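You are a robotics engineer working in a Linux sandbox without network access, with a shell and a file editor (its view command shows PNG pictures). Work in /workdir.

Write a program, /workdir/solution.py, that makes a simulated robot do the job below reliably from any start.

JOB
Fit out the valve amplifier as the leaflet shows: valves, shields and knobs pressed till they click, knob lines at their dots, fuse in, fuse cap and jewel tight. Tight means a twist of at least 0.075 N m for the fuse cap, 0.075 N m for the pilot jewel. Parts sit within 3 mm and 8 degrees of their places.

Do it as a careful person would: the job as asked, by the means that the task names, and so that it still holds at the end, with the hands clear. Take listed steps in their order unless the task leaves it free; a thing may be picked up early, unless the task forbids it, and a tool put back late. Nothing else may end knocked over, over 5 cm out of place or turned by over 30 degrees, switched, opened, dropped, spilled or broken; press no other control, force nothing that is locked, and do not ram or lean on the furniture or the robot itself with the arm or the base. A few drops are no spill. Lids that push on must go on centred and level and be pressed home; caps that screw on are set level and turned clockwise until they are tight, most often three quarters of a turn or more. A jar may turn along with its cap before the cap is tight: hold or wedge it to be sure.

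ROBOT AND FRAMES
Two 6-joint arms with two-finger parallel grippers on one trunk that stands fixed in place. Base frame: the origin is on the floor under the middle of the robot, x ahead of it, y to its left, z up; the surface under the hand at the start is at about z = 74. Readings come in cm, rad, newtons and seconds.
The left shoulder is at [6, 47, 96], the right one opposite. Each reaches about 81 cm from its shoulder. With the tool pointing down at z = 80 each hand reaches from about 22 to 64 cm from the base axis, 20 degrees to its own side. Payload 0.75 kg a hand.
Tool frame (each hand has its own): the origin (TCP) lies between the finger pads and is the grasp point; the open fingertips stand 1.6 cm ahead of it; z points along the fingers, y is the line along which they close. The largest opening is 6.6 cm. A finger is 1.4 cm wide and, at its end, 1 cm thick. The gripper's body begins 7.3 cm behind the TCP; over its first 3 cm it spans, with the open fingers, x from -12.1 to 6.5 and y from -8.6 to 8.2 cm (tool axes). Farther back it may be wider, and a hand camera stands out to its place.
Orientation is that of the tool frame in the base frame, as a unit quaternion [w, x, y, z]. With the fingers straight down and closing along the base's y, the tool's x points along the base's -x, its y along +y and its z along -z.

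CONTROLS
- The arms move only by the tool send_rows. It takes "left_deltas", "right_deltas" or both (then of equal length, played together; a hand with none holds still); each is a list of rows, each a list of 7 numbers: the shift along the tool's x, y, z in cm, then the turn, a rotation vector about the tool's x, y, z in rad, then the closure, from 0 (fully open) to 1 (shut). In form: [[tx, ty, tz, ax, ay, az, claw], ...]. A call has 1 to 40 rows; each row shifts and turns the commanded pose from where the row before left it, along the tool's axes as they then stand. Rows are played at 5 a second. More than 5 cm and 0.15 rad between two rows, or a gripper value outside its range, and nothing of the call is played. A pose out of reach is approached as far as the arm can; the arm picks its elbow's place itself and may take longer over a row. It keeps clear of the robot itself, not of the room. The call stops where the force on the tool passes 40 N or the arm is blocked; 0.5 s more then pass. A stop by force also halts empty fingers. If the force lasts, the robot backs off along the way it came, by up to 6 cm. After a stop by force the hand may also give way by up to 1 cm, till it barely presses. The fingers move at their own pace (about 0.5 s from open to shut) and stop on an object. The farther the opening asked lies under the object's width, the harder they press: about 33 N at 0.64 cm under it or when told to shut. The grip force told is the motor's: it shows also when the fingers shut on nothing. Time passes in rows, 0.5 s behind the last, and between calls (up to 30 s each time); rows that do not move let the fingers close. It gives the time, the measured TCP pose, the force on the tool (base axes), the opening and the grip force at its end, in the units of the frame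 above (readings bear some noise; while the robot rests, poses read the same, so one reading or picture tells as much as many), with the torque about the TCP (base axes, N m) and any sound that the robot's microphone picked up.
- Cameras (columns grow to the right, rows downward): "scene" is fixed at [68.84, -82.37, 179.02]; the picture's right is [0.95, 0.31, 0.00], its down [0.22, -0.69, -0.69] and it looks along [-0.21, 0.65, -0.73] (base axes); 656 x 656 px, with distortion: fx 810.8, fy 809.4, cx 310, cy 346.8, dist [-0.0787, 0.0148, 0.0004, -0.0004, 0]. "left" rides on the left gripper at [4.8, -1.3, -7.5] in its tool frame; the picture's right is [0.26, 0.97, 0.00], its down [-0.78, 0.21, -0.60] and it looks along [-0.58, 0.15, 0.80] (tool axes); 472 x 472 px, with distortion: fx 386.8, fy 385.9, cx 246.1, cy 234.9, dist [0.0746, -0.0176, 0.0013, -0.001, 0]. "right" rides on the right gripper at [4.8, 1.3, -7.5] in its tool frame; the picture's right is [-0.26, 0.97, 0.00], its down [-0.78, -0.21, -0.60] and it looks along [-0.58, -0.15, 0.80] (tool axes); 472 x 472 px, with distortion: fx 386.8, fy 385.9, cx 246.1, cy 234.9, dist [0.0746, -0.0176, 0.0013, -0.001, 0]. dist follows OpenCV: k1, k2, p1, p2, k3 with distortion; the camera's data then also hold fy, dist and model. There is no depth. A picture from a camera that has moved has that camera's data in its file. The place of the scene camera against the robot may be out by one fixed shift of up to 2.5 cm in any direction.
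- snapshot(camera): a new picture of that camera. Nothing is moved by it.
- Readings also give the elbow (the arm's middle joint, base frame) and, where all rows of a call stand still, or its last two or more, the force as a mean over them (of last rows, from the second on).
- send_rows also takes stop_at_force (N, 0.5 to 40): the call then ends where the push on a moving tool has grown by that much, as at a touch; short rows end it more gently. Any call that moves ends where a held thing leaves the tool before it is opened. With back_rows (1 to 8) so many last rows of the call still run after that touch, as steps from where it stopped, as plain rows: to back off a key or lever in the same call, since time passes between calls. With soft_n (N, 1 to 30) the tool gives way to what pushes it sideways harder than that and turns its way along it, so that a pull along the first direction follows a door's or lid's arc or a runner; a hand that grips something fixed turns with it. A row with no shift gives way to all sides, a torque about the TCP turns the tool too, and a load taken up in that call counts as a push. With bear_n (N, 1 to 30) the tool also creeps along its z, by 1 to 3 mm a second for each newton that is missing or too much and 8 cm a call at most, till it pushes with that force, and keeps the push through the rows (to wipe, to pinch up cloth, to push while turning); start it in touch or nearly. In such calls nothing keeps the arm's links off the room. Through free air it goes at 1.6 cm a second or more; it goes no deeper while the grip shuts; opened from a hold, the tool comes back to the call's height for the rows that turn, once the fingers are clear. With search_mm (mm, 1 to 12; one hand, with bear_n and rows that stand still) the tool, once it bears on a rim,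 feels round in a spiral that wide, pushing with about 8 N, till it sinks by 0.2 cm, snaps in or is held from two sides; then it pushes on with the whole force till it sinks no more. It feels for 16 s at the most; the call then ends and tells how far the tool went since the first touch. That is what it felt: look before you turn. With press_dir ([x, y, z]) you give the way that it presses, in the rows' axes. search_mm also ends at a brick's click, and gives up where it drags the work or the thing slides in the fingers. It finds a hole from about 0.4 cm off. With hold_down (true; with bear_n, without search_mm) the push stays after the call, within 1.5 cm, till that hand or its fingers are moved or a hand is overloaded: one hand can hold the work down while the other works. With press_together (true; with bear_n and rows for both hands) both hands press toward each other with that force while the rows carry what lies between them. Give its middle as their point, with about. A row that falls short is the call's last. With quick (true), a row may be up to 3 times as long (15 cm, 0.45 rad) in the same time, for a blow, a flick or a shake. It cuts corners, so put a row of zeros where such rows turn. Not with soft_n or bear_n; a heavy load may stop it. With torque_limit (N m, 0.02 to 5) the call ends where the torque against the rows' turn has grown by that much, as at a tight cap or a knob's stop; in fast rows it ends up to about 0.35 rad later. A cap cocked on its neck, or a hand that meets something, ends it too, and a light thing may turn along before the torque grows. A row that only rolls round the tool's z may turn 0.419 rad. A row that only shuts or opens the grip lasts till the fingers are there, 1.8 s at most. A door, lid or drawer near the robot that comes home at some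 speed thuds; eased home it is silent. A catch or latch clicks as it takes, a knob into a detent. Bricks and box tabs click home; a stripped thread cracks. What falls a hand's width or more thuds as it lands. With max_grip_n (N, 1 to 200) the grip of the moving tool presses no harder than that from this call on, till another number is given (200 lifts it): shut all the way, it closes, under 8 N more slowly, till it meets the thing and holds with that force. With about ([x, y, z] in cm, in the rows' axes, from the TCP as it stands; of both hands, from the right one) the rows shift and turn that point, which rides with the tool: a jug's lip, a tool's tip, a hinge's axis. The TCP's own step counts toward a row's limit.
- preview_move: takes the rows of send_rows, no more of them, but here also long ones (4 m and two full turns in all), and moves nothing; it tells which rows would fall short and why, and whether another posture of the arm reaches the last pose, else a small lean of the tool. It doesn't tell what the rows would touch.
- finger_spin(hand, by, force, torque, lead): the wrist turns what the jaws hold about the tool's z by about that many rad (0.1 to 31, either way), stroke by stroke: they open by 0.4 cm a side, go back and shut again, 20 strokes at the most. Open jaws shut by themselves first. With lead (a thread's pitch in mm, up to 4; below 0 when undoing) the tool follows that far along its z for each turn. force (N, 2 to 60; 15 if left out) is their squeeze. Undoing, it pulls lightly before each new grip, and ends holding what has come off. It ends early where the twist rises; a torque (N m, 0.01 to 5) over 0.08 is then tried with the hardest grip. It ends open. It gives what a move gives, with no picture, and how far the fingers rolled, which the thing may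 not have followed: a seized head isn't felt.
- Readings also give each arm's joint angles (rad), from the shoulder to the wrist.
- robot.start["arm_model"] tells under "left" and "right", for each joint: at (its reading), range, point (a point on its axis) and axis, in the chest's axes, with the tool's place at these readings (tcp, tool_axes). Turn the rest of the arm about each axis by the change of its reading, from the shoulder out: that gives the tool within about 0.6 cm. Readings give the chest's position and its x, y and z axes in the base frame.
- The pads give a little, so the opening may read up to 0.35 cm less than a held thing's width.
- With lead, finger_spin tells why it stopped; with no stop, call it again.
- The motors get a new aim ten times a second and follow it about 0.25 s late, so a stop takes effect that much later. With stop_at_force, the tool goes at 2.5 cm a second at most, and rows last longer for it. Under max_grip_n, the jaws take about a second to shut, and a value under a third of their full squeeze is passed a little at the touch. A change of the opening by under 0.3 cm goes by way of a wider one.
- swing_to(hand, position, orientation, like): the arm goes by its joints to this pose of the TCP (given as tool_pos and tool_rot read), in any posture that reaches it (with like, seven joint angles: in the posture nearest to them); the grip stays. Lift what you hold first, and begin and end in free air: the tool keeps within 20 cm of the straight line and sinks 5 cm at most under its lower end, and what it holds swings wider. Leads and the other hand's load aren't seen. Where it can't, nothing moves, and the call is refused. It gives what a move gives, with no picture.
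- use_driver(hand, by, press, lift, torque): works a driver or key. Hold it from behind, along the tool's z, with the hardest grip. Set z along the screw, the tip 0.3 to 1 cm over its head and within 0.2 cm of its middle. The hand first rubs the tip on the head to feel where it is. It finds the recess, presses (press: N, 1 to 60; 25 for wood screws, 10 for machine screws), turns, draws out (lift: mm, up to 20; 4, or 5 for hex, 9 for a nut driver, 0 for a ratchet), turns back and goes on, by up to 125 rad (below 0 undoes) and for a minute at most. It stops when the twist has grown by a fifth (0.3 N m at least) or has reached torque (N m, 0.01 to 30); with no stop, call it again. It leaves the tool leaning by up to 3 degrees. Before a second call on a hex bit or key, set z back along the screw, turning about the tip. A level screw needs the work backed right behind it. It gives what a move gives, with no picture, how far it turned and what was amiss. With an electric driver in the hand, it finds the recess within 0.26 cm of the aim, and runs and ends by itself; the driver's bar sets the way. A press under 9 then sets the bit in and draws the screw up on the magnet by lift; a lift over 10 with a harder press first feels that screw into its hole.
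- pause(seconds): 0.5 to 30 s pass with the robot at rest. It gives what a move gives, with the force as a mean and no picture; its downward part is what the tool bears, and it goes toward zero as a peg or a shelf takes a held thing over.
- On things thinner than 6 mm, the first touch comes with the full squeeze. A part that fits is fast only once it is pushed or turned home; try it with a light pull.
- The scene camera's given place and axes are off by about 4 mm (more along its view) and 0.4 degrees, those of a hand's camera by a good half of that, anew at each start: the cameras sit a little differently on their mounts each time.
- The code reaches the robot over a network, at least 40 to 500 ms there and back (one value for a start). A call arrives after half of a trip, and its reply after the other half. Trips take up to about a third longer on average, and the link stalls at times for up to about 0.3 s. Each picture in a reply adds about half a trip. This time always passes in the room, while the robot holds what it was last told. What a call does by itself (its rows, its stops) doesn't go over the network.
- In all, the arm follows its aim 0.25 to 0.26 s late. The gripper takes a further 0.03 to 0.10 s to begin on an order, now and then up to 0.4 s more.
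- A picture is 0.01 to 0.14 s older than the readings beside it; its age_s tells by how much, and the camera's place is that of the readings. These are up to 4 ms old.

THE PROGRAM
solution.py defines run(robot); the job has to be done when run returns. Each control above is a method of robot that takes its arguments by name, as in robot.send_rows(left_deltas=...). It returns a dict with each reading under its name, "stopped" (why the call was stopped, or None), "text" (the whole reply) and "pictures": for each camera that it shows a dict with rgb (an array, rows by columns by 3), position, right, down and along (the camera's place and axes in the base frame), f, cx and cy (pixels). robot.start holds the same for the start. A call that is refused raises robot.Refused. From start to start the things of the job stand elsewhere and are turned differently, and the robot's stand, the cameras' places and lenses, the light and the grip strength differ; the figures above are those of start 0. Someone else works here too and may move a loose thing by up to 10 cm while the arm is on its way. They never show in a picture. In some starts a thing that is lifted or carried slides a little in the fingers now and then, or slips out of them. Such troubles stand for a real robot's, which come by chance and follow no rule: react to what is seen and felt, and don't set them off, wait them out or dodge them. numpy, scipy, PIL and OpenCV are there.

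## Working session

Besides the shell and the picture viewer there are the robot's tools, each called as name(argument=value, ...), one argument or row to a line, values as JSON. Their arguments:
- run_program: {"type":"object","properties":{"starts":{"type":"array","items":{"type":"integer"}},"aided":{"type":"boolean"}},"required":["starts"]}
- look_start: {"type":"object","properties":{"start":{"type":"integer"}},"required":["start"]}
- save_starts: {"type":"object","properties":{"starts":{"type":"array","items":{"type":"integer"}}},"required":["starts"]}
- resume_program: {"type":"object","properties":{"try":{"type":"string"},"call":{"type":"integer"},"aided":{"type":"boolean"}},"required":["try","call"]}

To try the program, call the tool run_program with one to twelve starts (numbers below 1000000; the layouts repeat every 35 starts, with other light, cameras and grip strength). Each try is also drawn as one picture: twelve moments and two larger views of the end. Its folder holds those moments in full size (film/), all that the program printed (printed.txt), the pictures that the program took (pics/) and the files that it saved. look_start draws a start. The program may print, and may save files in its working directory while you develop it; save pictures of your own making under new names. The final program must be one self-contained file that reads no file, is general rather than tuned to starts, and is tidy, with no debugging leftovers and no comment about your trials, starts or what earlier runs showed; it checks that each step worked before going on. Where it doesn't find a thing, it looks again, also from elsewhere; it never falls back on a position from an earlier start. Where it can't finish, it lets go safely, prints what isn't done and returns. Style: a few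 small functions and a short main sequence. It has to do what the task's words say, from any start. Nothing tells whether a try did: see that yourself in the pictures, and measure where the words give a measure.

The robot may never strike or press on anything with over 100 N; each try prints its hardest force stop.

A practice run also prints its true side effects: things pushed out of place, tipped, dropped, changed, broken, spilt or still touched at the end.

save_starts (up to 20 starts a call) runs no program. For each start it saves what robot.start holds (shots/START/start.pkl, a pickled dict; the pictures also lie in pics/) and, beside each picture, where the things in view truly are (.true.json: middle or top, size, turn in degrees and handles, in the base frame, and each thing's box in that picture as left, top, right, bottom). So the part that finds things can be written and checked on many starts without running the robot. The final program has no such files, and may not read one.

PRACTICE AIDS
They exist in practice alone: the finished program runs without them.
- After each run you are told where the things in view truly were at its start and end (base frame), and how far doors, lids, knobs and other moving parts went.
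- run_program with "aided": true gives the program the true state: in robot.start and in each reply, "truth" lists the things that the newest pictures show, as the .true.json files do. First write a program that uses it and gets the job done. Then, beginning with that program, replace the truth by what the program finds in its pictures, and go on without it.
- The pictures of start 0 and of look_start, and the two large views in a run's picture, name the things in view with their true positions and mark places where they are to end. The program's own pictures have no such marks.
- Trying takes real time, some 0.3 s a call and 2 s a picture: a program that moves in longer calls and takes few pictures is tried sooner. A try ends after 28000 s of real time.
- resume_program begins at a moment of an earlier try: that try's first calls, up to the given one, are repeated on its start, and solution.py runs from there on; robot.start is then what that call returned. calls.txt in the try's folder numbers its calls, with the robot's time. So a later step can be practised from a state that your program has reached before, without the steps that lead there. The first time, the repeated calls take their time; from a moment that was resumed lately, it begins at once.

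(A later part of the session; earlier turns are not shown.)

```bash
cd /workdir && cat src/f_move.py src/g_see.py src/h_find.py
```

```text
# ---------------------------------------------------------------- getting about

SAFE_HEIGHT = 85.0  # no loose part stands taller


class Trouble(Exception):
    """A step did not work out."""


def strain(q):
    """How awkward postures are; infinite where the arm can't take them."""
    bend, margin = q[..., 2] - ELBOW_SET, np.minimum(q - JOINT_MIN, JOINT_MAX - q).min(-1)
    cost = 0.3 * q[..., 3] ** 2 + 0.04 * q[..., 5] ** 2 + 4 * np.maximum(0.6 - bend, 0) + 3 * np.maximum(0.45 - q[..., 4], 0)
    return np.where((bend > 0.3) & (margin > 0.12) & (q[..., 4] > 0.14) & (abs(q[..., 3]) < 1.9), cost, np.inf)


def raised(arm, pose, height):
    """The pose lifted, and drawn toward the shoulder as far as the arm's length demands."""
    pose = shift(z=height) @ pose
    wrist = pose[:3, 3] - HAND * pose[:3, 2] - shoulder(arm.hand)
    return shift(*wrist * min(0.0, 60.0 / norm(wrist) - 1)) @ pose


def load_points(arm):
    if arm.part is None:
        return None
    shape = arm.part.shape
    angle, height = grid(np.arange(6) * np.pi / 3, np.linspace(0, shape.height, 4)).T
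    return place(arm.hold, np.c_[shape.radius * np.cos(angle), shape.radius * np.sin(angle), height])


def find_path(world, arm, goal, opening):
    """Postures that lead up from where the hand is, across over everything, and down to the goal."""
    start, load, home = arm.pose, load_points(arm), arm.joints(home_pose(arm.hand))
    opening = max(arm.opening, opening)
    others = [box(other.pose, [-13, -10, -26], [8, 10, 3]) for other in world.arms.values() if other is not arm]

    def room(path):
        steps = np.concatenate([np.linspace(a, b, 2 + int(abs(b - a).max() / 0.05)) for a, b in zip(path, path[1:])])
        return world.slack(arm.rig.tool(arm.hand, steps), opening, arm.part, SAFE_HEIGHT, load, others).min()

    def column(pose, extra):
        heights = np.arange(0, 24, 1.5)
        poses = np.array([raised(arm, pose, h) for h in heights])
        free = world.slack(poses, opening, arm.part, SAFE_HEIGHT, load) > 0.8
        return list(arm.joints(poses[:free.argmax() + 1 + extra]))

    options = []
    for via, extra in grid([0, 1], [0, 2, 4, 7]):
        up, down = column(start, extra), column(goal, extra)[::-1]
        across = [up[-1]] + [np.r_[home[:4], home[4], (up[-1][5] + down[0][5]) / 2]] * via + [down[0]]
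        options.append((min(room(across), 0.7), -len(options), up[1:], across[1:], down[1:]))
        if options[-1][0] >= 0.7:
            break
    spare, _, *path = max(options)
    if spare < -0.3:
        raise Trouble('no free way')
    return path


def travel(world, arm, goal, opening=None):
    for other in world.arms.values():
        if other is not arm and norm(other.pose[:3, 3] - home_pose(other.hand)[:3, 3]) > 4:
            go(world, other, home_pose(other.hand))
    go(world, arm, goal, opening)


def go(world, arm, goal, opening=None):
    """Take the hand to a pose; with opening, set its fingers once it is up and clear."""
    up, across, down = find_path(world, arm, goal, opening or 0.0)
    arrived = not up or arm.follow(up, 1.5, rest=0)
    if opening:
        arm.claw = 1 - opening / 6.6
    if not (arrived and arm.follow(across, 3.0 if arm.part else 4.0) and (not down or arm.follow(down, 1.5))):
        raise Trouble('the arm was stopped on its way')


def home_pose(hand):
    return shift(25, -36 * SIDE[hand], 107) @ turn('z', 30 * DEG * SIDE[hand]) @ turn('y', np.pi)


def look_at(world, target, distance, earlier=(), hands=SIDE, reaches=(0.4,), twist=0.0):
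    """Take a picture of a point, from a direction (with twist: a wrist posture) unlike those of earlier views."""
    slant, bearing, roll = (grid([5, 18, 30, 42, 54], np.arange(0, 360, 30), np.arange(0, 360, 20)) * DEG).T
    cameras = (shift(*target) @ turn('z', bearing) @ turn('y', slant) @ shift(z=distance) @ turn('x', np.pi)
               @ turn('z', roll) @ turn('x', -10 * DEG))
    base, options = 3 * (slant - 27 * DEG) ** 2, []
    for view in earlier:
        near = norm(cameras[:, :3, 3] - target - distance * unit(view.pose[:3, 3] - target), axis=1) / distance
        base = base + 3 * np.exp(-(near / 0.45) ** 2)
    for hand in hands:
        arm, poses = world.arms[hand], cameras @ inv(world.rig.eye(hand))
        q = arm.joints(poses)
        cost = base + 0.5 * strain(q) + 0.1 * abs(q - arm.q).sum(-1)
        for view in earlier:
            cost = cost + twist * (view.hand == hand) * np.exp(-((q - view.q)[:, 3:] ** 2).sum(-1))
        best = np.argsort(cost)[:150]
        free = world.slack(poses[best], 6.6, None, SAFE_HEIGHT) > 1.0
        options += [(cost[i], i, arm.hand, poses[i]) for i in best[free] if cost[i] < np.inf][:1]
    if not options:
        return look_at(world, target, distance + 3, earlier, hands, reaches, twist) if distance < 29 else None
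    *_, hand, pose = min(options, key=lambda option: option[0])
    travel(world, world.arms[hand], pose, 6.6)
    return world.arms[hand].look(reaches)


# ---------------------------------------------------------------- finding shapes in pictures

def in_sight(view, points, solids):
    """Which points the view shows, with neither fingers nor solids in front of them."""
    rays = view.pose[:3, 3] - points
    probes = points + rays / norm(rays, axis=1)[:, None] * np.r_[0.1, 0.8:16:1.2][:, None, None]
    return view.shows(points) & (clearance(solids, probes, 0.1) > -0.15).all(0)


def fit(shape, pose, views, frame, spread, solids=(), rounds=3):
    """Move a shape about a frame, within spread (cm, rad), till its edges meet those seen; gives pose and score."""
    spread, rng, moved = np.array(spread, float), np.random.default_rng(0), np.zeros(6)
    for k in range(rounds):
        now, width = frame @ step(moved) @ inv(frame) @ pose, spread * 0.45 ** k
        slopes, profiles, offsets = [], [], np.arange(-60, 61) * 0.5 * (2 if k == 0 else 1)
        for view in views:
            points, ways = shape.edges(now, view.pose[:3, 3])
            seen = in_sight(view, points, solids)
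            points, (uv, normal, way) = points[seen], view.across(points[seen], ways[seen])
            nudges = [place(frame @ step(moved + d) @ inv(step(moved)) @ inv(frame), points) for d in np.eye(6) * 1e-3]
            slopes.append(((view.pixels(np.array(nudges)) - uv) * normal).sum(-1).T * 1e3)
            u, v = np.moveaxis(uv[:, None] + offsets[:, None] * normal[:, None], -1, 0)
            profiles.append(map_coordinates(view.edges, [way[:, None] + 0 * u, v, u], np.float32, order=1) / 255)
        slopes, profiles = np.concatenate(slopes) / (offsets[1] - offsets[0]), np.concatenate(profiles)
        if len(profiles) < 12:
            return pose, 0.0
        best, rows = np.zeros(6), np.arange(len(profiles))
        for scale in (1.0, 0.5, 0.25):
            blur = max(0.6, 0.12 * scale * np.median(norm(slopes * width, axis=1)))
            smooth = gaussian_filter1d(profiles, blur)
            tries = best + np.r_[np.zeros((1, 6)), rng.normal(size=(250, 6))] * width * scale
            scores = smooth[rows, np.clip(np.rint(tries @ slopes.T).astype(int) + 60, 0, 120)].mean(1)
            ranks = np.argsort(scores * np.exp(-0.01 * (((moved + tries) / (spread + 1e-9)) ** 2).sum(1)))
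            best = tries[ranks[-1]] if scale > 0.25 else tries[ranks[-4:]].mean(0)
        moved += best
    score = profiles[rows, np.clip(np.rint(slopes @ best).astype(int) + 60, 0, 120)].sum() / (len(rows) + 10)
    return frame @ step(moved) @ inv(frame) @ pose, float(score)


def find_chassis(world):
    """Find the chassis, then calibrate each arm and its camera on the labels."""
    rig, views = world.rig, []
    for spot in [(58, -15), (56, -6), (58, -26), (64, -15), (48, -15)]:
        view = look_at(world, np.array([*spot, PLATE]), 34, views, ['right'], ())
        if view is not None:
            views.append(view)
            rig.x[24:] = find_board(view, redness(view.rgb), plate_pattern(3), PLATE, 3, spot)[1]
            if rig.learn(view, (2.5, 1.0, 0.4)):
                break
            rig.x[24:] = 60, -15, -45 * DEG
    else:
        raise Trouble('the chassis was not found')
    for hand, x, distance in [('right', 3, 24), ('right', -4, 20), ('right', 5, 20), ('right', -6, 26), ('right', 0, 22),
                              ('left', -5, 30), ('left', -7, 26), ('left', -6, 30), ('left', -8, 24)]:
        target = (rig.chassis() @ shift(x, -3))[:3, 3]
        views += filter(None, [look_at(world, target, distance, views[-4:], [hand], (2.5, 1.0, 0.4), 3.0)])
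    return views


# ---------------------------------------------------------------- the survey of the bench

def fit_board(views, images, pose, face, half, spread, solids):
    """Slide and turn a rectangle on the table till it holds what is bright in the images, and only that."""
    rng, best = np.random.default_rng(0), np.zeros(3)
    along = np.linspace(-0.95, 0.95, 14)
    rim = np.r_[grid(along, [-1, 1], [0]), grid([-1, 1], along, [0])]
    for k in range(9):
        band = (abs(rim) == 1) * rim * max(0.25, 2.5 * 0.7 ** k)
        points = place(face, np.r_[rim * [*half, 0] - band, rim * [*half, 0] + band])
        tries = best + np.r_[np.zeros((1, 3)), rng.normal(size=(300, 3))] * spread * 0.65 ** k
        score, spots = 0, place(pose @ shift(*tries.T[:2]) @ turn('z', tries[:, 2]), points)
        for view, image in zip(views, images):
            seen = view.sample(view.free, spots) & in_sight(view, spots[0], solids)
            inside, outside = np.split(np.where(seen, view.sample(image, spots), np.nan), 2, axis=1)
            score = score + np.nansum(inside - outside, 1)
        best = tries[np.argsort(score)[-3:]].mean(0)
    return pose @ shift(*best[:2]) @ turn('z', best[2])


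def tint(view, warm, cool, low, high):
    """How much one colour channel outweighs another."""
    warm, cool = np.float32(view.rgb[..., warm]), np.float32(view.rgb[..., cool])
    return np.clip((warm - cool) / (warm + cool + 40), low, high)


def find_furniture(world, views):
    solids, guess = world.furniture()[1:4], world.rig.chassis() @ shift(-26.5, 4.5, RACK_TOP - PLATE)
    world.rack = fit_board(views, [tint(view, 1, 2, 0.03, 0.16) for view in views], guess, shift(), RACK_HALF,
                           [1.5, 4, 0.1], solids)
    world.leaflet = fit_board(views, [tint(view, 0, 1, -0.06, 0.05) for view in views],
                              world.rack @ shift(19, 9.5, TABLE - RACK_TOP), LEAFLET_FACE, LEAFLET_HALF, [2, 1.2, 0.05], solids)


def support(world, points):
    """The height of what a thing would rest on at these places."""
    on_rack = (abs(place(inv(world.rack), points)[..., :2]) < RACK_HALF).all(-1)
    on_plate = (abs(place(inv(world.rig.chassis()), points)[..., :2]) < (14, 9)).all(-1)
    return np.where(on_plate, PLATE, np.where(on_rack, RACK_TOP, TABLE))


def hole_distance(world, points):
    holes = place(world.rack, [(x, y, 0) for _, xs, y, _ in RACK_HOLES for x in xs])
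    return norm((points[..., None, :] - holes)[..., :2], axis=-1).min(-1)


def table_margin(world, points):
    """How far inside the table's edges points lie."""
    x, y, _ = np.moveaxis(place(inv(world.rack), points), -1, 0)
    return np.minimum(np.minimum(y + 22, 31 - y), np.minimum(0.65 * x + 0.76 * y + 20, x + 27))


def bench(world, spacing):
    """Places on the table, the rack and the chassis where a loose part may be."""
    spots = place(world.rack, grid(np.arange(-26, 44, spacing), np.arange(-22, 30, spacing), [0]))
    spots = spots[table_margin(world, spots) > 0]
    spots[:, 2] = support(world, spots)
    chassis_x, leaflet_x = (place(inv(frame), spots)[:, 0] for frame in (world.rig.chassis(), world.leaflet))
    return spots[(clearance(world.furniture(), spots + UP) > 0.5) & ((leaflet_x < -0.5) | (spots[:, 2] == PLATE)) & (chassis_x < 14)]


def resting(kind, tilt, yaw):
    """The pose of a part that stands, lies or stands on its head at the origin."""
    shape = SHAPES[kind]
    lift = shape.thickness / 2 if tilt == 90 else shape.height / 2
    return turn('z', yaw) @ shift(z=lift) @ turn('y', tilt * DEG) @ shift(z=-shape.height / 2)


def sightings(world, views, spots):
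    solids = world.furniture()
    return np.array([in_sight(view, spots + UP, solids) & (norm(spots - view.pose[:3, 3], axis=1) < 42) for view in views])


def busy_tiles(world, views, spots):
    """The places that show edges in most views, tile by tile, with the views that show them."""
    busy, free = (np.array([view.sample(getattr(view, name), spots + UP) for view in views]) for name in ('busy', 'free'))
    spots = spots[((busy & free).sum(0) >= np.maximum(2, 0.6 * free.sum(0)))
                  & (clearance([cylinder(p.pose, p.shape.radius, p.shape.height) for p in world.parts], spots + UP) > 0.6)]
    spots = spots[hole_distance(world, spots) > 1.2]
    tiles, numbers = [], spots // [6, 6, 1] @ [1, 100, 10000]
    for tile in (spots[numbers == number] for number in np.unique(numbers)):
        seen = sightings(world, views, tile)
        best = np.argsort(0.005 * norm([view.pose[:3, 3] - tile[0] for view in views], axis=1) - seen.mean(1))[:6]
        tiles.append((tile, [(views[i], seen[i]) for i in best if seen[i].any()]))
    return [tile for tile in tiles if len(tile[1]) >= 2]


def sweep(kind, tilt, tiles, views, count):
    """The parts of a kind, at a tilt, whose edges would best match those in the pictures."""
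    shape, found, parts = SHAPES[kind], [], []
    for yaw in np.arange(0, 360, 20 if shape.height > 4 else 30) * DEG if tilt == 90 else [0]:
        rest = resting(kind, tilt, yaw)
        for spots, sights in tiles:
            middle, total, weight = spots.mean(0), 0, 0.7
            for view, seen in sights:
                points, ways = shape.edges(shift(*middle) @ rest, view.pose[:3, 3])
                points, ways = points[::1 + len(points) // 50], ways[::1 + len(points) // 50]
                hits = view.sample(view.coarse, points + (spots - middle)[:, None], view.across(points, ways)[2])
                total, weight = total + seen * hits.mean(1), weight + seen
            score = total / weight / 128
            for _ in range(3):
                best = score.argmax()
                found.append((score[best], spots[best], rest))
                score[norm(spots - spots[best], axis=1) < 1.8] = -9
    half = shift(z=shape.height / 2)
    for score, spot, rest in sorted(found, key=lambda f: -f[0]):
        part = Part(kind, shift(*spot) @ rest)
        if len(parts) < 20 and all(norm(part.middle - other.middle) > 1.8 for _, other in parts):
            parts += [(score, part)] + [(score, Part(kind, part.pose @ half @ turn('x', np.pi) @ inv(half)))] * (tilt == 90)
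    parts.sort(key=lambda pair: -pair[0] - 0.6 * paint(pair[1], nearest(views, pair[1].middle, 4), []))
    return [part for _, part in parts[:count * (1 + (tilt == 90))]]


def paint(part, views, solids):
    """How well a part's colours suit its kind, as a bonus or a penalty for its score."""
    heights, reach = {'rectifier': ([2.5, 3.0], 1.55), 'power': ([2.5, 3.0], 1.55), 'jewel': ([1.8], 0.3),
                      'knob': ([1.2], 0.3), 'cap': ([1.2], 0.3)}.get(part.kind, ([2.0], 0.1))
    angle, height = grid(np.arange(12) * np.pi / 6, heights).T
    circle, found = np.c_[np.cos(angle), np.sin(angle), 0 * angle], []
    skin, outward = place(part.pose, reach * circle + height[:, None] * UP), circle @ part.pose[:3, :3].T
    for view in views:
        seen = in_sight(view, skin, solids) & (((view.pose[:3, 3] - skin) * outward).sum(1) > -99 * (reach < 1))
        if seen.sum() > 2:
            red, green, blue = view.sample(view.rgb, skin[seen]).T + 6.0
            around = view.sample(view.rgb, skin.mean(0) + (part.shape.radius + 1.2) * circle)[:, 2] + 6.0
            found.append((np.median(blue) / np.median(around), np.percentile(1 - 3 * green / (red + green + blue), 75)))
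    bright, red = part.look = np.median(found, 0) if found else (0.5, 0.033)
    bonus = {'cap': 0.5 - bright, 'jewel': red - 0.15, 'rectifier': 4 * (red - 0.033), 'power': 4 * (0.033 - red)}
    return np.clip(bonus.get(part.kind, min(bright - 0.45, 0.15 - red, 0.0)), -0.15, 0.04)


def nearest(views, point, count):
    return sorted((view for view in views if view.shows(point[None])[0]), key=lambda view: norm(view.pose[:3, 3] - point))[:count]


def refit(world, part, views, spread=0.3):
    """Bring a resting part's pose into line with the pictures; tells how sure they make it."""
    views, solids = nearest(views, part.middle, 6), world.solids(part)
    if not views:
        return 0.0
    swing = part.lying * spread / part.shape.height ** 0.5
    part.pose, score = fit(part.shape, part.pose, views, shift(*part.middle), [spread, spread, 0.08, 0, 0, swing], solids)
    unusual = part.pose[2, 2] < 0.5 and part.kind not in ('rectifier', 'power', 'knob')
    return score + paint(part, views, solids) - 0.06 * unusual


def missing(world):
    return Counter(seat.kind for seat in SEATS) - Counter(part.kind for part in world.parts)


def find_parts(world, views, spots):
    """Add to the world those of its missing parts that the views show at these places, the surest first."""
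    candidates = [Part(kind, world.rack @ shift(x, y, -depth)) for kind, xs, y, depth in RACK_HOLES for x in xs
                  if kind in missing(world)]
    scored = [(refit(world, part, views) + 0.05, part) for part in candidates]
    for tilts, enough in (([], 0.35), ([0], 0.3), ([180, 90], 0.19)):
        tiles = busy_tiles(world, views, spots) if tilts and missing(world) else []
        scored += [(refit(world, part, views), part) for kind, count in missing(world).items() for tilt in tilts
                   if tilt != 180 or kind in ('knob', 'cap') for part in sweep(kind, tilt, tiles, views, count + 3)]
        for score, part in sorted(scored, key=lambda pair: -pair[0]):
            axis = place(part.pose, np.linspace([0, 0, 0], [0, 0, part.shape.height], 5))
            others = [cylinder(p.pose, p.shape.thickness / 2, p.shape.height) for p in world.parts]
            if score > enough and part.kind in missing(world) and clearance(others, axis).min() > 0.3 * part.shape.thickness:
                part.score = score  #DBG
                world.parts.append(part)
    world.scored = scored  #DBG


def survey(world, spots, views=()):
    """Look at these places till each has been seen from three sides, and find the missing parts there."""
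    views, marks, tried = list(views), spots[::97], 0.0
    while missing(world):
        seen = sightings(world, views, marks) if views else np.zeros((0, len(marks)), bool)
        want = np.maximum(3 - seen.sum(0) - tried, 0)
        near = norm(marks - marks[:, None], axis=-1) < 9
        best = (near @ want).argmax()
        if near[best] @ want < 4:
            return find_parts(world, views, spots)
        tried = tried + 0.6 * near[best]
        views += filter(None, [look_at(world, marks[best] + UP, 29, [v for v, s in zip(views, seen[:, best]) if s])])
```

```bash
cd /workdir && cat src/i_plan.py src/j_hand.py src/k_seat.py src/m_main.py
```

```text
# ---------------------------------------------------------------- choosing grasps

GRIP_HEIGHTS = {'rectifier': (4.6, 6.0, 7.3), 'power': (4.3, 5.2, 6.1), 'preamp': (3.0, 3.9), 'shield': (3.4, 4.4, 5.3),
                'fuse': (2.65,), 'cap': (1.25,), 'jewel': (0.9,), 'knob': (1.05,)}
SCREWED, TURNED = ('cap', 'jewel'), ('cap', 'jewel', 'knob')
ANGLES = np.arange(0, 360, 15) * DEG
YAWS = turn('z', ANGLES)
STROKE, BACK = 60 * DEG, 4.5


def open_width(part):
    return part.shape.thickness + 1.0


def all_holds(kind):
    """A part's pose in the tool frame, for each way to hold it across its axis."""
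    height, slant = grid(GRIP_HEIGHTS[kind], np.arange(-180, 180, 7.5) * DEG).T
    return PAD @ turn('y', slant - np.pi) @ shift(z=-height)


def grasp_costs(world, arm, part, pose, holds, exact=True, seated=False):
    """The cost of each hold, at each yaw about the part's axis, of a part at a pose; exact minds all obstacles."""
    tools, lift = pose @ YAWS @ inv(holds)[:, None], 7.0 if seated and part.kind == 'shield' else 3.0
    tilt = np.arccos(np.clip(-tools[..., 2, 2], -1, 1))
    cost = np.where(tilt < 85 * DEG, (2.0 if seated else 1.0) * tilt ** 2, np.inf)
    for height in (0.0, lift):
        cost[cost < np.inf] += strain(arm.joints(shift(z=height) @ tools[cost < np.inf])) / 2
    (points, need), able = hand_points(open_width(part)), cost < np.inf
    room = (tools[able][:, 2, :3] @ points.T + tools[able][:, 2, 3:] - TABLE - need).min(-1)
    for height, back in [(0, 0), (0, 2), (0, BACK), (1.5, 0), (4, 0), (8, 0), (4, BACK)] if exact else ():
        poses = shift(z=height) @ tools[able][room > 0] @ shift(z=-back)
        room[room > 0] = np.minimum(room[room > 0], world.slack(poses, open_width(part), part))
    cost[able] += np.where(room > 0, 5 * np.maximum(0.6 - room, 0) ** 2, np.inf)
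    if seated and part.kind in TURNED:
        cost = maximum_filter1d(cost, 5, mode='wrap')
    return cost + seated * 0.08 * (inv(holds) @ PAD)[:, None, 2, 3]


def relay_poses(world, part):
    """Free places, some way apart, where a part could be stood or laid between two grasps."""
    spots, solids, poses = bench(world, 1.5), world.solids(part), []
    spots = spots[(spots[:, 2] < PLATE) & (norm(spots - shoulder('right'), axis=1) < 76)]
    for tilt, yaw in [(0, 0)] + [(90, yaw) for yaw in np.arange(0, 360, 30) * DEG]:
        rest = resting(part.kind, tilt, yaw)
        axis = spots[:, None] + place(rest, np.linspace([0, 0, 0], [0, 0, part.shape.height], 4)) * [1, 1, 0]
        rim = (axis[:, :, None] + 1.5 * YAWS[::4, :3, 0]).reshape(len(spots), -1, 3)
        room = np.minimum(clearance(solids[:6] + solids[7:], axis + UP, 6.0).min(1) - part.shape.radius,
                          table_margin(world, axis).min(1))
        room[(support(world, rim) != spots[:, 2:]).any(1) | (hole_distance(world, axis).min(1) < 2.4)] = 0
        for _ in range(10 if tilt == 0 else 5):
            best = (room - 0.04 * norm(spots - shoulder('right'), axis=1)).argmax()
            if room[best] > 1.8:
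                poses.append(shift(*spots[best]) @ rest)
            room[norm(spots - spots[best], axis=1) < 5] = -9
    return poses


def cheapest_route(world, part, stops):
    """Cost and first leg (arm, hold, next stop) of the best chain of grasps from the first stop to the second."""
    holds, arms, known = all_holds(part.kind), list(world.arms.values()), set()
    costs = np.array([[grasp_costs(world, arm, part, pose, holds, False, i == 1).min(-1) for arm in arms]
                      for i, pose in enumerate(stops)])
    while True:
        legs = (costs[:, None] + costs).reshape(len(stops), len(stops), -1)
        total, after = dijkstra(legs.min(-1) + 2.5, indices=1, return_predecessors=True)
        if total[0] == np.inf:
            return np.inf, None, None, None
        route = [0]
        while route[-1] != 1:
            route.append(after[route[-1]])
        ways = [divmod(legs[a, b].argmin(), len(holds)) for a, b in zip(route, route[1:])]
        unsure = {(stop, hand) for i, (hand, _) in enumerate(ways) for stop in route[i:i + 2]} - known
        if not unsure:
            LOG('route',round(total[0],1),'>'.join('%s%d/%.1f%s'%(arms[h].hand[0],round(-180+7.5*(w%48)),GRIP_HEIGHTS[part.kind][w//48],'L'*int(abs(stops[b][2,2])<.5)) for (h,w),b in zip(ways,route[1:])))  #DBG
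            return total[0], arms[ways[0][0]], holds[ways[0][1]], None if route[1] == 1 else stops[route[1]]
        for stop, hand in unsure:
            costs[stop, hand] = grasp_costs(world, arms[hand], part, stops[stop], holds, True, stop == 1).min(-1)
        known |= unsure


def plan(world, part, seat):
    """The arm and the hold for a part's next move, and where to set it down (None: at its seat)."""
    cost, *leg = cheapest_route(world, part, [part.pose, world.seat(seat)])
    if cost > 7:
        cost, *leg = cheapest_route(world, part, [part.pose, world.seat(seat)] + relay_poses(world, part))
    if cost == np.inf:
        raise Trouble(f'no way to take the {part.kind} to its seat')
    return leg


def best_yaw(world, arm, part, pose, hold, seated=False, liking=0.0):
    """The part's pose turned about its axis so as to suit the hand best."""
    cost = grasp_costs(world, arm, part, pose, hold[None], True, seated)[0] + liking
    if cost.min() == np.inf:
        raise Trouble(f'the hand finds no room at the {part.kind}')
    return YAWS[cost.argmin()]


# ---------------------------------------------------------------- picking up and setting down

def lose(world, part, where):
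    world.parts.remove(part)
    world.lost_at = where


def sight(world, arm, part, tool):
    """Hover before a grasp and correct the part's pose by the hand's own picture; tells how far it was off."""
    travel(world, arm, tool @ shift(z=-BACK), open_width(part))
    view, before = arm.look(), part.middle
    score = refit(world, part, [view.moved(arm.pose @ arm.rig.eye(arm.hand))], 0.35)
    LOG('sight %.2f' % score, ((part.middle - before) * 10).round(), miss(world, part))  #DBG
    if score < 0.15:
        lose(world, part, before)
        raise Trouble(f'the {part.kind} is no longer where it was')
    return norm(part.middle - before)


def close_on(arm, tool):
    if not (arm.line(tool @ shift(z=-1.5)) and arm.settle(tool, 0.12, 3)):
        raise Trouble('the hand met something')
    arm.grip()


def pick(world, arm, part, hold):
    for _ in range(3):
        yaw = best_yaw(world, arm, part, part.pose, hold)
        if sight(world, arm, part, part.pose @ yaw @ inv(hold)) < 0.5:
            break
    close_on(arm, part.pose @ yaw @ inv(hold))
    start, pad = arm.pose, inv(part.pose @ yaw) @ arm.pose @ PAD
    LOG('grip', arm.opening, arm.reply[arm.hand + '_grip_force'], (gap(part.pose @ yaw @ inv(hold), start)[:3] * 10).round())  #DBG
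    arm.part, arm.hold = part, PAD @ turn('y', np.arctan2(pad[2, 0], pad[0, 0])) @ shift(-pad[0, 3], 0, -pad[2, 3])
    if not arm.holding:
        let_go(arm)
        lose(world, part, part.middle)
        raise Trouble(f'the fingers missed the {part.kind}')
    part.pose = None
    if not (arm.line(shift(z=1.6) @ start, 0.6) and arm.line(shift(z=3) @ start)):
        raise Trouble(f'the {part.kind} did not come up')


def let_go(arm):
    """Open the fingers and draw them back from their part."""
    arm.grip(open_width(arm.part))
    arm.part = None
    arm.line(arm.pose @ shift(z=-BACK))


def hover(world, arm, pose, height):
    """Carry the part above a pose and measure its hold; gives the view and the tool pose that takes it there."""
    travel(world, arm, shift(z=height) @ pose @ inv(arm.hold))
    view, shape, eye = arm.look(), arm.part.shape, arm.rig.eye(arm.hand)
    if not arm.holding:
        raise Trouble(f'the {arm.part.kind} slipped out of the fingers')
    before=arm.hold  #DBG
    arm.hold, score = fit(shape, arm.hold, [view.moved(eye)], PAD, [0.15, 0.03, 0.15, 0, 0.008 * shape.height, 0])
    LOG('hold %.2f' % score, (gap(before, arm.hold) * [10, 10, 10, 57, 57, 57])[[0,2,4]].round(), miss(world, arm.part, view.pose @ inv(eye) @ arm.hold, True))  #DBG
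    return view, arm.pose @ eye @ inv(view.pose) @ pose @ inv(arm.hold)


def lower(arm, tool, rim, strength):
    """Feel the way down to a pose, harder once past a rim that high above it; gives the height left."""
    lag, force = np.where(np.arange(6) == 1, arm.lag[1], 0.5 * (arm.aim - arm.q)), 0.0

    def height():
        return (arm.pose @ PAD - tool @ PAD)[2, 3]

    for _ in range(30):
        before = height()
        if before > rim:
            lag = lag + np.clip(0.6 * (arm.joints(shift(z=before) @ tool) - arm.q), -0.004, 0.004)
        q = arm.joints(shift(z=before - 0.25) @ tool)
        moved = arm.send([q + lag + arm.push(q, force)])
        LOG('  f', force, ((arm.pose @ arm.hold - tool @ arm.hold)[:3, 3] * 10).round(1), 'F', np.round(arm.reply[arm.hand + '_contact_force']), arm.heard)  #DBG
        force += 3.0 * (before - height() < 0.1)
        if not moved or arm.clicked or force > np.interp(rim - height(), [0.1, 0.3], [min(6, strength), strength]):
            break
    arm.send([arm.q + np.where(np.arange(6) == 1, arm.lag[1], 0.5 * lag)])
    return height()


def set_down(world, arm, pose):
    _, tool = hover(world, arm, pose @ best_yaw(world, arm, arm.part, pose, arm.hold), 2.0)
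    arm.settle(shift(z=0.5) @ tool, 0.15, 2)
    arm.heard = ''
    if lower(arm, tool, 0.0, 3) > 0.6:
        raise Trouble(f'something is in the way of the {arm.part.kind}')
    arm.part.pose = shift(*(arm.pose @ arm.hold - pose)[:2, 3]) @ pose
    let_go(arm)


def empty_hands(world):
    """Set down what a hand still holds, and note what has fallen out of one."""
    for arm in world.arms.values():
        arm.send([], 2)
        if arm.holding and not arm.part.seated:
            poses = relay_poses(world, arm.part)
            costs = [grasp_costs(world, arm, arm.part, pose, arm.hold[None]).min() for pose in poses]
            set_down(world, arm, poses[np.argmin(costs)])
        elif arm.part is not None:
            if not arm.part.seated:
                lose(world, arm.part, arm.pose[:3, 3])
            let_go(arm)


# ---------------------------------------------------------------- fitting the parts

PECKS = [(0, 0), (1, 0), (-1, 0), (0, 0), (0, 1), (0, -1), (2, 0), (-2, 0), (1, 1), (-1, -1), (1, -1), (-1, 1)]


def knob_line(view, pose):
    """The angle from a knob's y axis to the line on its top, and how clear the line is."""
    angle, radius = grid(np.arange(-180, 180) * DEG, np.linspace(0.3, 0.85, 8)).T
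    points = place(pose, np.c_[-radius * np.sin(angle), radius * np.cos(angle), 0 * angle + SHAPES['knob'].height])
    u, v = view.pixels(points).T
    grey = np.log(map_coordinates(view.rgb.mean(2), [v, u], order=1) + 5).reshape(360, -1)
    dark = np.median(np.minimum(np.roll(grey, 25, 0), np.roll(grey, -25, 0)) - grey, axis=1)
    dark = gaussian_filter1d(dark, 5, mode='wrap')
    return (dark.argmax() - 180) * DEG, dark.max()


def entry_yaw(world, arm, seat):
    """The yaw at which the held part goes on: a knob's line toward its dot, a screw ready for its first stroke."""
    yaw = best_yaw(world, arm, arm.part, world.seat(seat), arm.hold, True)
    if seat.kind != 'knob':
        return yaw @ turn('z', STROKE / 2 * (seat.kind in SCREWED))
    view, _ = hover(world, arm, world.seat(seat) @ yaw, 3.0)
    line, clear = knob_line(view, view.pose @ inv(view.eye) @ arm.hold)
    LOG('line', line / DEG, round(clear, 2))  #DBG
    arm.hold = arm.hold @ turn('z', line)
    return best_yaw(world, arm, arm.part, world.seat(seat), arm.hold, True, (clear > 0.4) * abs(wrap(ANGLES)))


def stroke(arm, axis, tool, start, end, force=0.0, **options):
    """Turn a tool pose about an upright axis from one angle to another; False if the hand was stopped."""
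    angles = np.linspace(start, end, 2 + int(abs(end - start) / 0.1))[1:]
    path = arm.joints(axis @ turn('z', angles) @ inv(axis) @ tool)
    return arm.follow([q + arm.push(q, force) for q in path], 1.5, False, **options)


def thread_caught(arm, axis):
    """Give a cap its first stroke and try it with a light pull."""
    stroke(arm, axis, arm.pose, 0.0, -STROKE, 3.0)
    aim, height = arm.aim, arm.pose[2, 3]
    arm.send([arm.joints(shift(z=0.4) @ arm.pose) + arm.lag[0] * (np.arange(6) == 1) - arm.push(arm.q, 3.0)], 2)
    risen = arm.pose[2, 3] - height
    LOG('pull %.2f' % risen)  #DBG
    arm.send([aim])
    return risen < 0.25 and arm.holding


def insert(world, arm, seat):
    """Bring the held part over its seat and push it in, feeling about if it lands on the rim."""
    part, rim, yaw = arm.part, seat.rim - seat.foot, entry_yaw(world, arm, seat)
    over, arm.heard = SHAPES['preamp'].height + 0.2 if seat.kind == 'shield' else rim, ''
    for k, (x, y) in enumerate(PECKS):
        if k % 3 == 0:
            _, tool = hover(world, arm, world.seat(seat) @ yaw, over + 0.9)
            arm.settle(shift(z=over + 0.4) @ tool, 0.07, 3)
        aim = shift(*0.12 * x * np.cross(tool[:3, 1], UP) + 0.1 * y * tool[:3, 1]) @ tool
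        arm.line(shift(z=rim + 0.4) @ aim, 0.6)
        arm.settle(shift(z=rim + 0.35) @ aim, 0.07, 3)
        height = lower(arm, aim, rim, 3 if seat.kind in SCREWED + ('fuse',) else 24)
        LOG('peck', k, '%.2f' % height, arm.heard)  #DBG
        if arm.clicked or (seat.kind == 'fuse' and height < 0.6) or (
                seat.kind in SCREWED and height < rim - 0.1 and thread_caught(arm, world.seat(seat))):
            part.pose, part.seated = world.seat(seat), True
            return let_go(arm)
        if not (arm.holding and arm.line(shift(z=rim + 0.4 - height) @ arm.pose, 0.6)):
            break
    raise Trouble(f'the {part.kind} did not go in')


def take_hold(world, part):
    """The arm that best turns a seated part, brought before it, and the tool's pose in the middle of a stroke."""
    holds = all_holds(part.kind)
    holds = holds[holds[:, 2, 2] < -0.6]
    costs = np.array([grasp_costs(world, arm, part, part.pose, holds, True, True) for arm in world.arms.values()])
    if costs.min() == np.inf:
        raise Trouble(f'no room to turn the {part.kind}')
    hand, hold, yaw = np.unravel_index(costs.argmin(), costs.shape)
    arm, tool = list(world.arms.values())[hand], part.pose @ YAWS[yaw] @ inv(holds[hold])
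    travel(world, arm, tool @ shift(z=-BACK), open_width(part))
    drift = arm.pose @ arm.rig.eye(arm.hand) @ inv(arm.look().pose)
    if not arm.line(drift @ tool):
        raise Trouble('the hand met something')
    arm.part, arm.hold, arm.heard = part, holds[hold], 'snap'
    return arm, drift @ part.pose, drift @ tool


def twist(arm, axis, tool, angle, **options):
    """Grip a seated part and turn it by one stroke, pushing a little; False if the hand was stopped."""
    now = inv(axis) @ arm.pose @ inv(tool) @ axis
    stroke(arm, axis, tool, np.arctan2(now[1, 0], now[0, 0]), -angle / 2)
    arm.settle(axis @ turn('z', -angle / 2) @ inv(axis) @ tool, 0.12, 2)
    arm.grip()
    if not arm.holding:
        raise Trouble(f'the fingers missed the {arm.part.kind}')
    before=arm.pose  #DBG
    done = stroke(arm, axis, tool, -angle / 2, angle / 2, 3.0, **options)
    W.tw.append('%d%s' % (norm(gap(before, arm.pose)[3:]) / DEG, '' if done else '!'))  #DBG
    if not arm.clicked:
        lower(arm, arm.pose, 1.0, 15)
    arm.grip(open_width(arm.part))
    return done


def tighten(world, part):
    arm, axis, tool = take_hold(world, part)
    stops = 0
    for _ in range(40):
        stops = 0 if twist(arm, axis, tool, -STROKE, torque_limit=0.12) else stops + 1
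        if stops == 3:
            LOG('twists', *W.tw); W.tw = []  #DBG
            return let_go(arm)
    LOG('twists', *W.tw); W.tw = []  #DBG
    raise Trouble(f'the {part.kind} does not get tight')


def point_at_dot(world, part):
    views = []
    for _ in range(6):
        views = [look_at(world, part.middle, 18, views)]
        if views[0] is None:
            break
        line, clear = knob_line(views[0], fit(part.shape, part.pose, views, part.pose, [0.1, 0.1, 0.05, 0, 0, 0])[0])
        LOG('dot %.0f %.2f' % (line / DEG, clear), views[-1].labels, true_yaw(part))  #DBG
        if clear > 0.4 and abs(line) < 3.5 * DEG:
            return
        if clear > 0.4:
            arm, axis, tool = take_hold(world, part)
            count = 1 + int(abs(line) / STROKE)
            for _ in range(count):
                twist(arm, axis, tool, -line / count)
            LOG('twists', *W.tw, arm.heard); W.tw = []  #DBG
            let_go(arm)
    raise Trouble('the knob does not point at its dot')


# ---------------------------------------------------------------- the job

def explore(world):
    views = find_chassis(world)
    for x, y in ((-26, 14), (-30, 0), (-20, 20), (-26, -8)):
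        views += filter(None, [look_at(world, (world.rig.chassis() @ shift(x, y, -4))[:3, 3], 30)])
    find_furniture(world, views)
    spots = bench(world, 0.33)
    survey(world, spots[spots[:, 2] < PLATE], views)


def search(world):
    """Look for missing parts, first about the place where one was last seen and then everywhere."""
    spots = bench(world, 0.33)
    if world.lost_at is not None:
        survey(world, spots[norm((spots - world.lost_at)[:, :2], axis=1) < 13])
    survey(world, spots)
    world.lost_at = None
    LOG('searched', dict(missing(world)), [(p.kind, round(p.score, 2), miss(world, p)) for p in world.parts[-2:]])  #DBG


def fetch(world, seat):
    """Get a part of the right kind into a seat, by way of other places and the other hand if need be."""
    if not world.loose(seat.kind):
        raise Trouble(f'no loose {seat.kind} was found')
    part = min(world.loose(seat.kind), key=lambda p: min(
        grasp_costs(world, arm, p, p.pose, all_holds(p.kind)).min() for arm in world.arms.values()))
    for _ in range(5):
        arm, hold, stop = plan(world, part, seat)
        pick(world, arm, part, hold)
        if stop is None:
            insert(world, arm, seat)
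            return part
        set_down(world, arm, stop)
    raise Trouble(f'the {part.kind} did not get to its seat')


def fill(world, seat):
    """Fit one part, starting afresh after a mishap; False if it can't be done."""
    part = None
    for _ in range(5):
        try:
            empty_hands(world)
            if missing(world) and (world.lost_at is not None or not world.loose(seat.kind)):
                search(world)
            part = part or fetch(world, seat)
            if seat.kind in SCREWED:
                tighten(world, part)
            if seat.kind == 'knob':
                point_at_dot(world, part)
            return True
        except Trouble as trouble:
            print(f'{trouble}; trying again')
            LOG('TROUBLE', trouble)  #DBG
            if 'no way to' in str(trouble): break  #DBG
    return False
```

```bash
cd /workdir && cat x_dev.py e15.py e16.py mo.sh lg.py lg.sh pv.py ld.py
```

```text
import pickle,time,os
np.set_printoptions(linewidth=220,suppress=True,precision=2)
_f=None
def LOG(*a):
    global _f
    _f=_f or open('log.txt','w');print('[%d %.0fs]'%(W.n,time.process_time()),*a,file=_f,flush=True)
class W:
    tw=[];n=0;T={};pics=0;last=None;world=None
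    def __init__(s,r): s.r=r;s.start=r.start;s.Refused=r.Refused;s.note(r.start);pickle.dump(r.start,open('start.pkl','wb'))
    def note(s,r):
        if r.get('truth'): W.last=r['truth']
        for t in r.get('truth',[]): W.T[(t['name'],tuple(t['centre']))]=t
    def __getattr__(s,k):
        f=getattr(s.r,k)
        def g(**kw):
            r=f(**kw);W.n+=1;s.note(r)
            if r.get('stopped') and 'torque grew' not in r['stopped']: LOG('STOP',r['stopped'][:200])
            if r.get('heard'): LOG('HEARD',r['heard'])
            return r
        return g
def note_picture(a,picture,view,tag=''):
    w=W.world
    with open('pics.pk','ab') as f: pickle.dump(dict(tag=tag,h=a.hand,pic={**picture,'rgb':cv2.imencode('.png',picture['rgb'])[1]},pose=view.pose,q=view.q,x=a.rig.x.copy(),eye=view.eye,opening=a.opening,truth=W.last,n=W.n,labels=view.labels,
        held=a.part and (a.part.kind,a.hold),parts=[(p.kind,p.pose,p.seated) for p in w.parts],rack=w.rack,leaflet=w.leaflet),f)
    LOG('pic',W.pics,a.hand,view.pose[:3,3].round(0),a.q.round(1),view.labels,getattr(view,'shot',np.zeros(0)).round(1));W.pics+=1
def truth(name,near=None):
    c=[t for t in W.T.values() if name in t['name']]
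    return min(c,key=lambda t:norm(np.array(t['centre'][:2])-near[:2])) if near is not None else c
def now(name,near):
    c=[t for t in W.last or [] if name in t['name']]
    return min(c,key=lambda t:norm(np.array(t['centre'])-near)) if c else None
def dump(): pickle.dump(list(W.T.values()),open('truth.pkl','wb'))
NAME={'rectifier':'rectifier','power':'power valve','preamp':'preamp','shield':'shield','fuse':'glass fuse','cap':'fuse cap','jewel':'jewel','knob':'knob'}
def to_true(world):
    ch=truth('chassis')
    return shift(*ch[0]['centre'])@turn('z',ch[0]['yaw']*DEG)@inv(world.rig.chassis()) if ch else np.eye(4)
def miss(world,part,pose=None,local=False):
    pose=to_true(world)@(part.pose if pose is None else pose);m=(pose@shift(z=part.shape.height/2))[:3,3];t=now(NAME[part.kind],m)
    if not t or norm(m-t['centre'])>2: return None
    e=(m-t['centre'])*10
    return 'e%.0f,%.0f,%.0f'%tuple(pose[:3,:3].T@e if local else e)+' t%.0f/%s'%(np.arccos(pose[2,2].clip(-1,1))/DEG,t.get('tilt'))
def save_state(world,name):
    pickle.dump(dict(x=world.rig.x,spread=world.rig.spread,mount=world.rig.mount,rack=world.rack,leaflet=world.leaflet,parts=[(p.kind,p.pose,p.seated) for p in world.parts],T=W.T,
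        arms={h:(a.lag,a.aim,a.claw) for h,a in world.arms.items()}),open(name+'.ck','wb'));LOG('CHECKPOINT',name)
def load_state(world,f):
    d=pickle.load(open(f,'rb'));r=world.rig;r.x,r.spread,r.mount,world.rack,world.leaflet=d['x'],d['spread'],d['mount'],d['rack'],d['leaflet'];W.T.update(d['T'])
    for k,p,s in d['parts']: world.parts.append(Part(k,p));world.parts[-1].seated=s
    for h,a in world.arms.items(): a.lag,a.aim,a.claw=d['arms'][h]
def trace():
    import traceback;LOG('EXC'," ".join(l for l in traceback.format_exc().split("\n")[-9:] if "^^" not in l and "~~" not in l)[-420:])
def resumed(robot,run,name):
    robot=W(robot);here=robot.start;robot.start=pickle.load(open(f'/workdir/runs/{run}/start.pkl','rb'));pickle.dump(robot.start,open('start.pkl','wb'));W.world=world=World(robot)
    for a in world.arms.values(): a.note(here);a.heard=''
    load_state(world,f'/workdir/runs/{run}/{name}.ck');return world
def true_yaw(part):
    t,ch=now('knob',part.middle),now('chassis',part.middle)
    return 'true %d'%((t['yaw']-ch['yaw']+180)%360-180) if t and ch and norm(t['centre']-part.middle)<2 else ''
def run(robot):
    robot=W(robot);W.world=world=World(robot)
    try:
        explore(world);LOG('found',dict(missing(world)),[(p.kind[:3],round(float(p.score),2)) for p in world.parts[-4:]]);save_state(world,'s')
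        for i,seat in enumerate(SEATS):
            LOG('=====',i,seat.kind)
            if not fill(world,seat): LOG('FAILED')
            save_state(world,'s%d'%i)
        for arm in world.arms.values(): go(world,arm,home_pose(arm.hand))
        W.last=robot.snapshot(camera='scene').get('truth');LOG('END')
    except Exception: trace()
    finally: dump()
def run(robot):
    world=resumed(robot,'024_start1','s');robot=world.robot
    try:
        for i,way in ((12,-1),(14,1)):
            seat=SEATS[i];LOG('=====',seat.kind)
            part=min((p for p in world.parts if p.kind==seat.kind and not p.seated and not p.lying),key=lambda p:norm(p.middle-[36,-6,76]))
            arm,hold,stop=plan(world,part,seat);pick(world,arm,part,hold)
            insert(world,arm,seat);S=world.seat(seat);g=Grip(world,arm,seat);LOG(g.low/DEG,g.high/DEG);total=0;hard=0
            arm.look();LOG(now('knob',S[:3,3])['yaw'])
            while total<400 and hard<2:
                out=[];end=g.low if way<0 else g.high
                while (end-g.yaw)*way>.1 and hard<2:
                    y=g.yaw;g.swing(np.clip(g.yaw+way*15*DEG,g.low,g.high),0);total+=abs(y-g.yaw)/DEG;r=arm.reply;lag=arm.aim-arm.q
                    out.append('%d:%d/%.2f'%(total,lag[5]*1e3,r['right_wrist_torque'][2]));hard+=abs(lag[5])>.025
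                arm.look();LOG(' '.join(out),((arm.pose@arm.hold-S)[:3,3]*10).round(1),r['right_opening'],now('knob',S[:3,3])['yaw'])
                if hard<2: g.again(-end)
            arm.send([arm.q]);part.pose,part.seated=S,True;let_go(arm,part);arm.look();LOG(now('knob',S[:3,3])['yaw'])
    except Exception: trace()
    finally: dump()
export OMP_NUM_THREADS=1; sh mk.sh $1; python mock.py $2 > /dev/null; mkdir -p runs/mock_1; cp /tmp/mock/log.txt runs/mock_1/; python lg.py mock_1 ${3:-odd} | cut -c1-${4:-400}
import sys,re,glob
for d in sorted(glob.glob('/workdir/runs/%s*'%sys.argv[1])) if '_' not in sys.argv[1] else ['/workdir/runs/'+sys.argv[1]]:
    rows=[''];n=0
    for l in open(d+'/log.txt'):
        m=re.match(r'\[(\d+) (\d+)s\] (.*)',l);t=m.group(3) if m else l.rstrip()
        if m: n,cpu=m.group(1),m.group(2)
        if re.match(r'pic |  f |CHECKP|HEARD (snap|pop)$',t): continue
        t=re.sub(r' +',' ',t).replace('. ',' ').replace('.]',']').replace('[ ','[').replace('-0 ','0 ').replace('-0]','0]').replace('-0,','0,').replace('np.float64','').replace('sight 0','S').replace('hold 0','H').replace('peck ','p').replace('route ','').replace('; the commanded pose is now the measured one','').replace(' None','')
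        if t.startswith('grip') and len(sys.argv)<4: continue
        if t.startswith('====='): rows.append('%s@%s'%(t[6:],n))
        else: rows[-1]+=' | '+t
    print('##',d[14:],n,'calls',cpu,'s')
    mode=sys.argv[2] if len(sys.argv)>2 else 'odd'
    for r in rows:
        if mode=='all' or re.search(mode if mode!='odd' else r'TROUBLE|FAILED|EXC|STOP|HEARD|p[3-9] |S\.1|H\.[01]|found \{\'',r): print(r[:1500])
sed 's/array(//g; s/\])/]/g; s/\. / /g; s/  */ /g; s/\[ /[/g; s/np.float64//g; s/\.\]/]/g' runs/$1/log.txt | grep -v "${3:-\] pic \|\] f \|CHECKP\|HEARD}" | cut -c1-${2:-200}
from ld import *
E=list(entries(sys.argv[1]));sel=eval(sys.argv[2]) if sys.argv[2] else range(len(E));sz=int(sys.argv[3]);ims=[]
for i in sel:
    v=mkview(E[i]);e=E[i];sh=[]
    if len(sys.argv)>5:
        sh=[(SHAPES[k],p) for k,p,s in e['parts'] if not(e['held'] and 0)]
        if e['held']: sh=[(SHAPES[e['held'][0]],v.pose@inv(v.eye)@e['held'][1],(255,0,255))]
    ims.append(label(cv2.resize(draw(v,sh),(sz,sz),interpolation=cv2.INTER_AREA),f"{i}{v.hand[0]}"))
save(mont(ims,int(sys.argv[4])))
import glob,pickle,sys,time,os
for f in sorted(glob.glob('/workdir/src/[a-y]_*.py')): exec(compile(open(f).read(),f,'exec'))
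np.set_printoptions(linewidth=200,suppress=True,precision=2)
from mont import mont
def LOG(*a): print(*a)
def save(im,n='z'): cv2.imwrite(f'/workdir/v/{n}.png',np.clip(im,0,255).astype(np.uint8)[...,::-1] if im.ndim==3 else np.clip(im,0,255).astype(np.uint8))
KIND={'rectifier valve':'rectifier','power valve':'power','preamp valve':'preamp','valve shield':'shield','glass fuse':'fuse','fuse cap':'cap','pilot jewel':'jewel','pointer knob':'knob'}
def entries(run):
    with open(glob.glob(f'/workdir/runs/{run}*/pics.pk')[0] if '_' not in run else f'/workdir/runs/{run}/pics.pk','rb') as f:
        while 1:
            try: yield pickle.load(f)
            except Exception: return
def mkview(e):
    v=View({**e['pic'],'rgb':cv2.imdecode(e['pic']['rgb'],1)},e['pose']);v.e=e;v.hand,v.q,v.eye,v.opening,v.labels=e['h'],e['q'],e['eye'],e['opening'],e['labels'];return v
class Stub:
    def __init__(s,run): s.start=pickle.load(open(f'/workdir/runs/{run}/start.pkl','rb'))
def world_at(run,e):
    w=World(Stub(run));w.rig.x=e['x'].copy();w.rack,w.leaflet=e['rack'],e['leaflet']
    for k,p,s in e['parts']: w.parts.append(Part(k,p));w.parts[-1].seated=s
    return w
def draw(v,shapes,k=1,solids=None):
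    im=cv2.resize(v.rgb,None,fx=k,fy=k,interpolation=cv2.INTER_CUBIC)
    for s,p,*c in shapes:
        P=s.edges(p,v.pose[:3,3])[0];ok=v.shows(P) if solids is None else in_sight(v,P,solids)
        for u,o in zip((v.pixels(P)+.5)*k-.5,ok):
            if abs(u).max()<3000: cv2.circle(im,(int(u[0]*16),int(u[1]*16)),12,(c[0] if c else (0,255,0)) if o else (0,90,255),-1,cv2.LINE_AA,4)
    return im
def crop(v,c,half,out=280,shapes=(),img=None):
    uv=v.pixels(np.array([c]))[0];r=half*v.lens[0,0]/norm(v.pose[:3,3]-c);k=out/2/r
    im=cv2.warpAffine(np.float32(v.rgb if img is None else img),np.array([[k,0,out/2-k*uv[0]],[0,k,out/2-k*uv[1]]]),(out,out),flags=cv2.INTER_CUBIC)
    im=np.clip(im*(240/max(30,np.percentile(im,99.5))),0,255).astype(np.uint8)
    if im.ndim==2: im=np.dstack([im]*3)
    for s,p,*col in shapes:
        P=s.edges(p,v.pose[:3,3])[0]
        for u,o in zip((v.pixels(P)-uv)*k+out/2,v.shows(P)):
            if abs(u).max()<3000: cv2.circle(im,(int(u[0]*16),int(u[1]*16)),14,(col[0] if col else (0,255,0)) if o else (0,90,255),-1,cv2.LINE_AA,4)
    return im
def label(im,t): im=np.ascontiguousarray(im);cv2.putText(im,str(t),(4,16),0,.5,(255,255,0),1,cv2.LINE_AA);return im
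```

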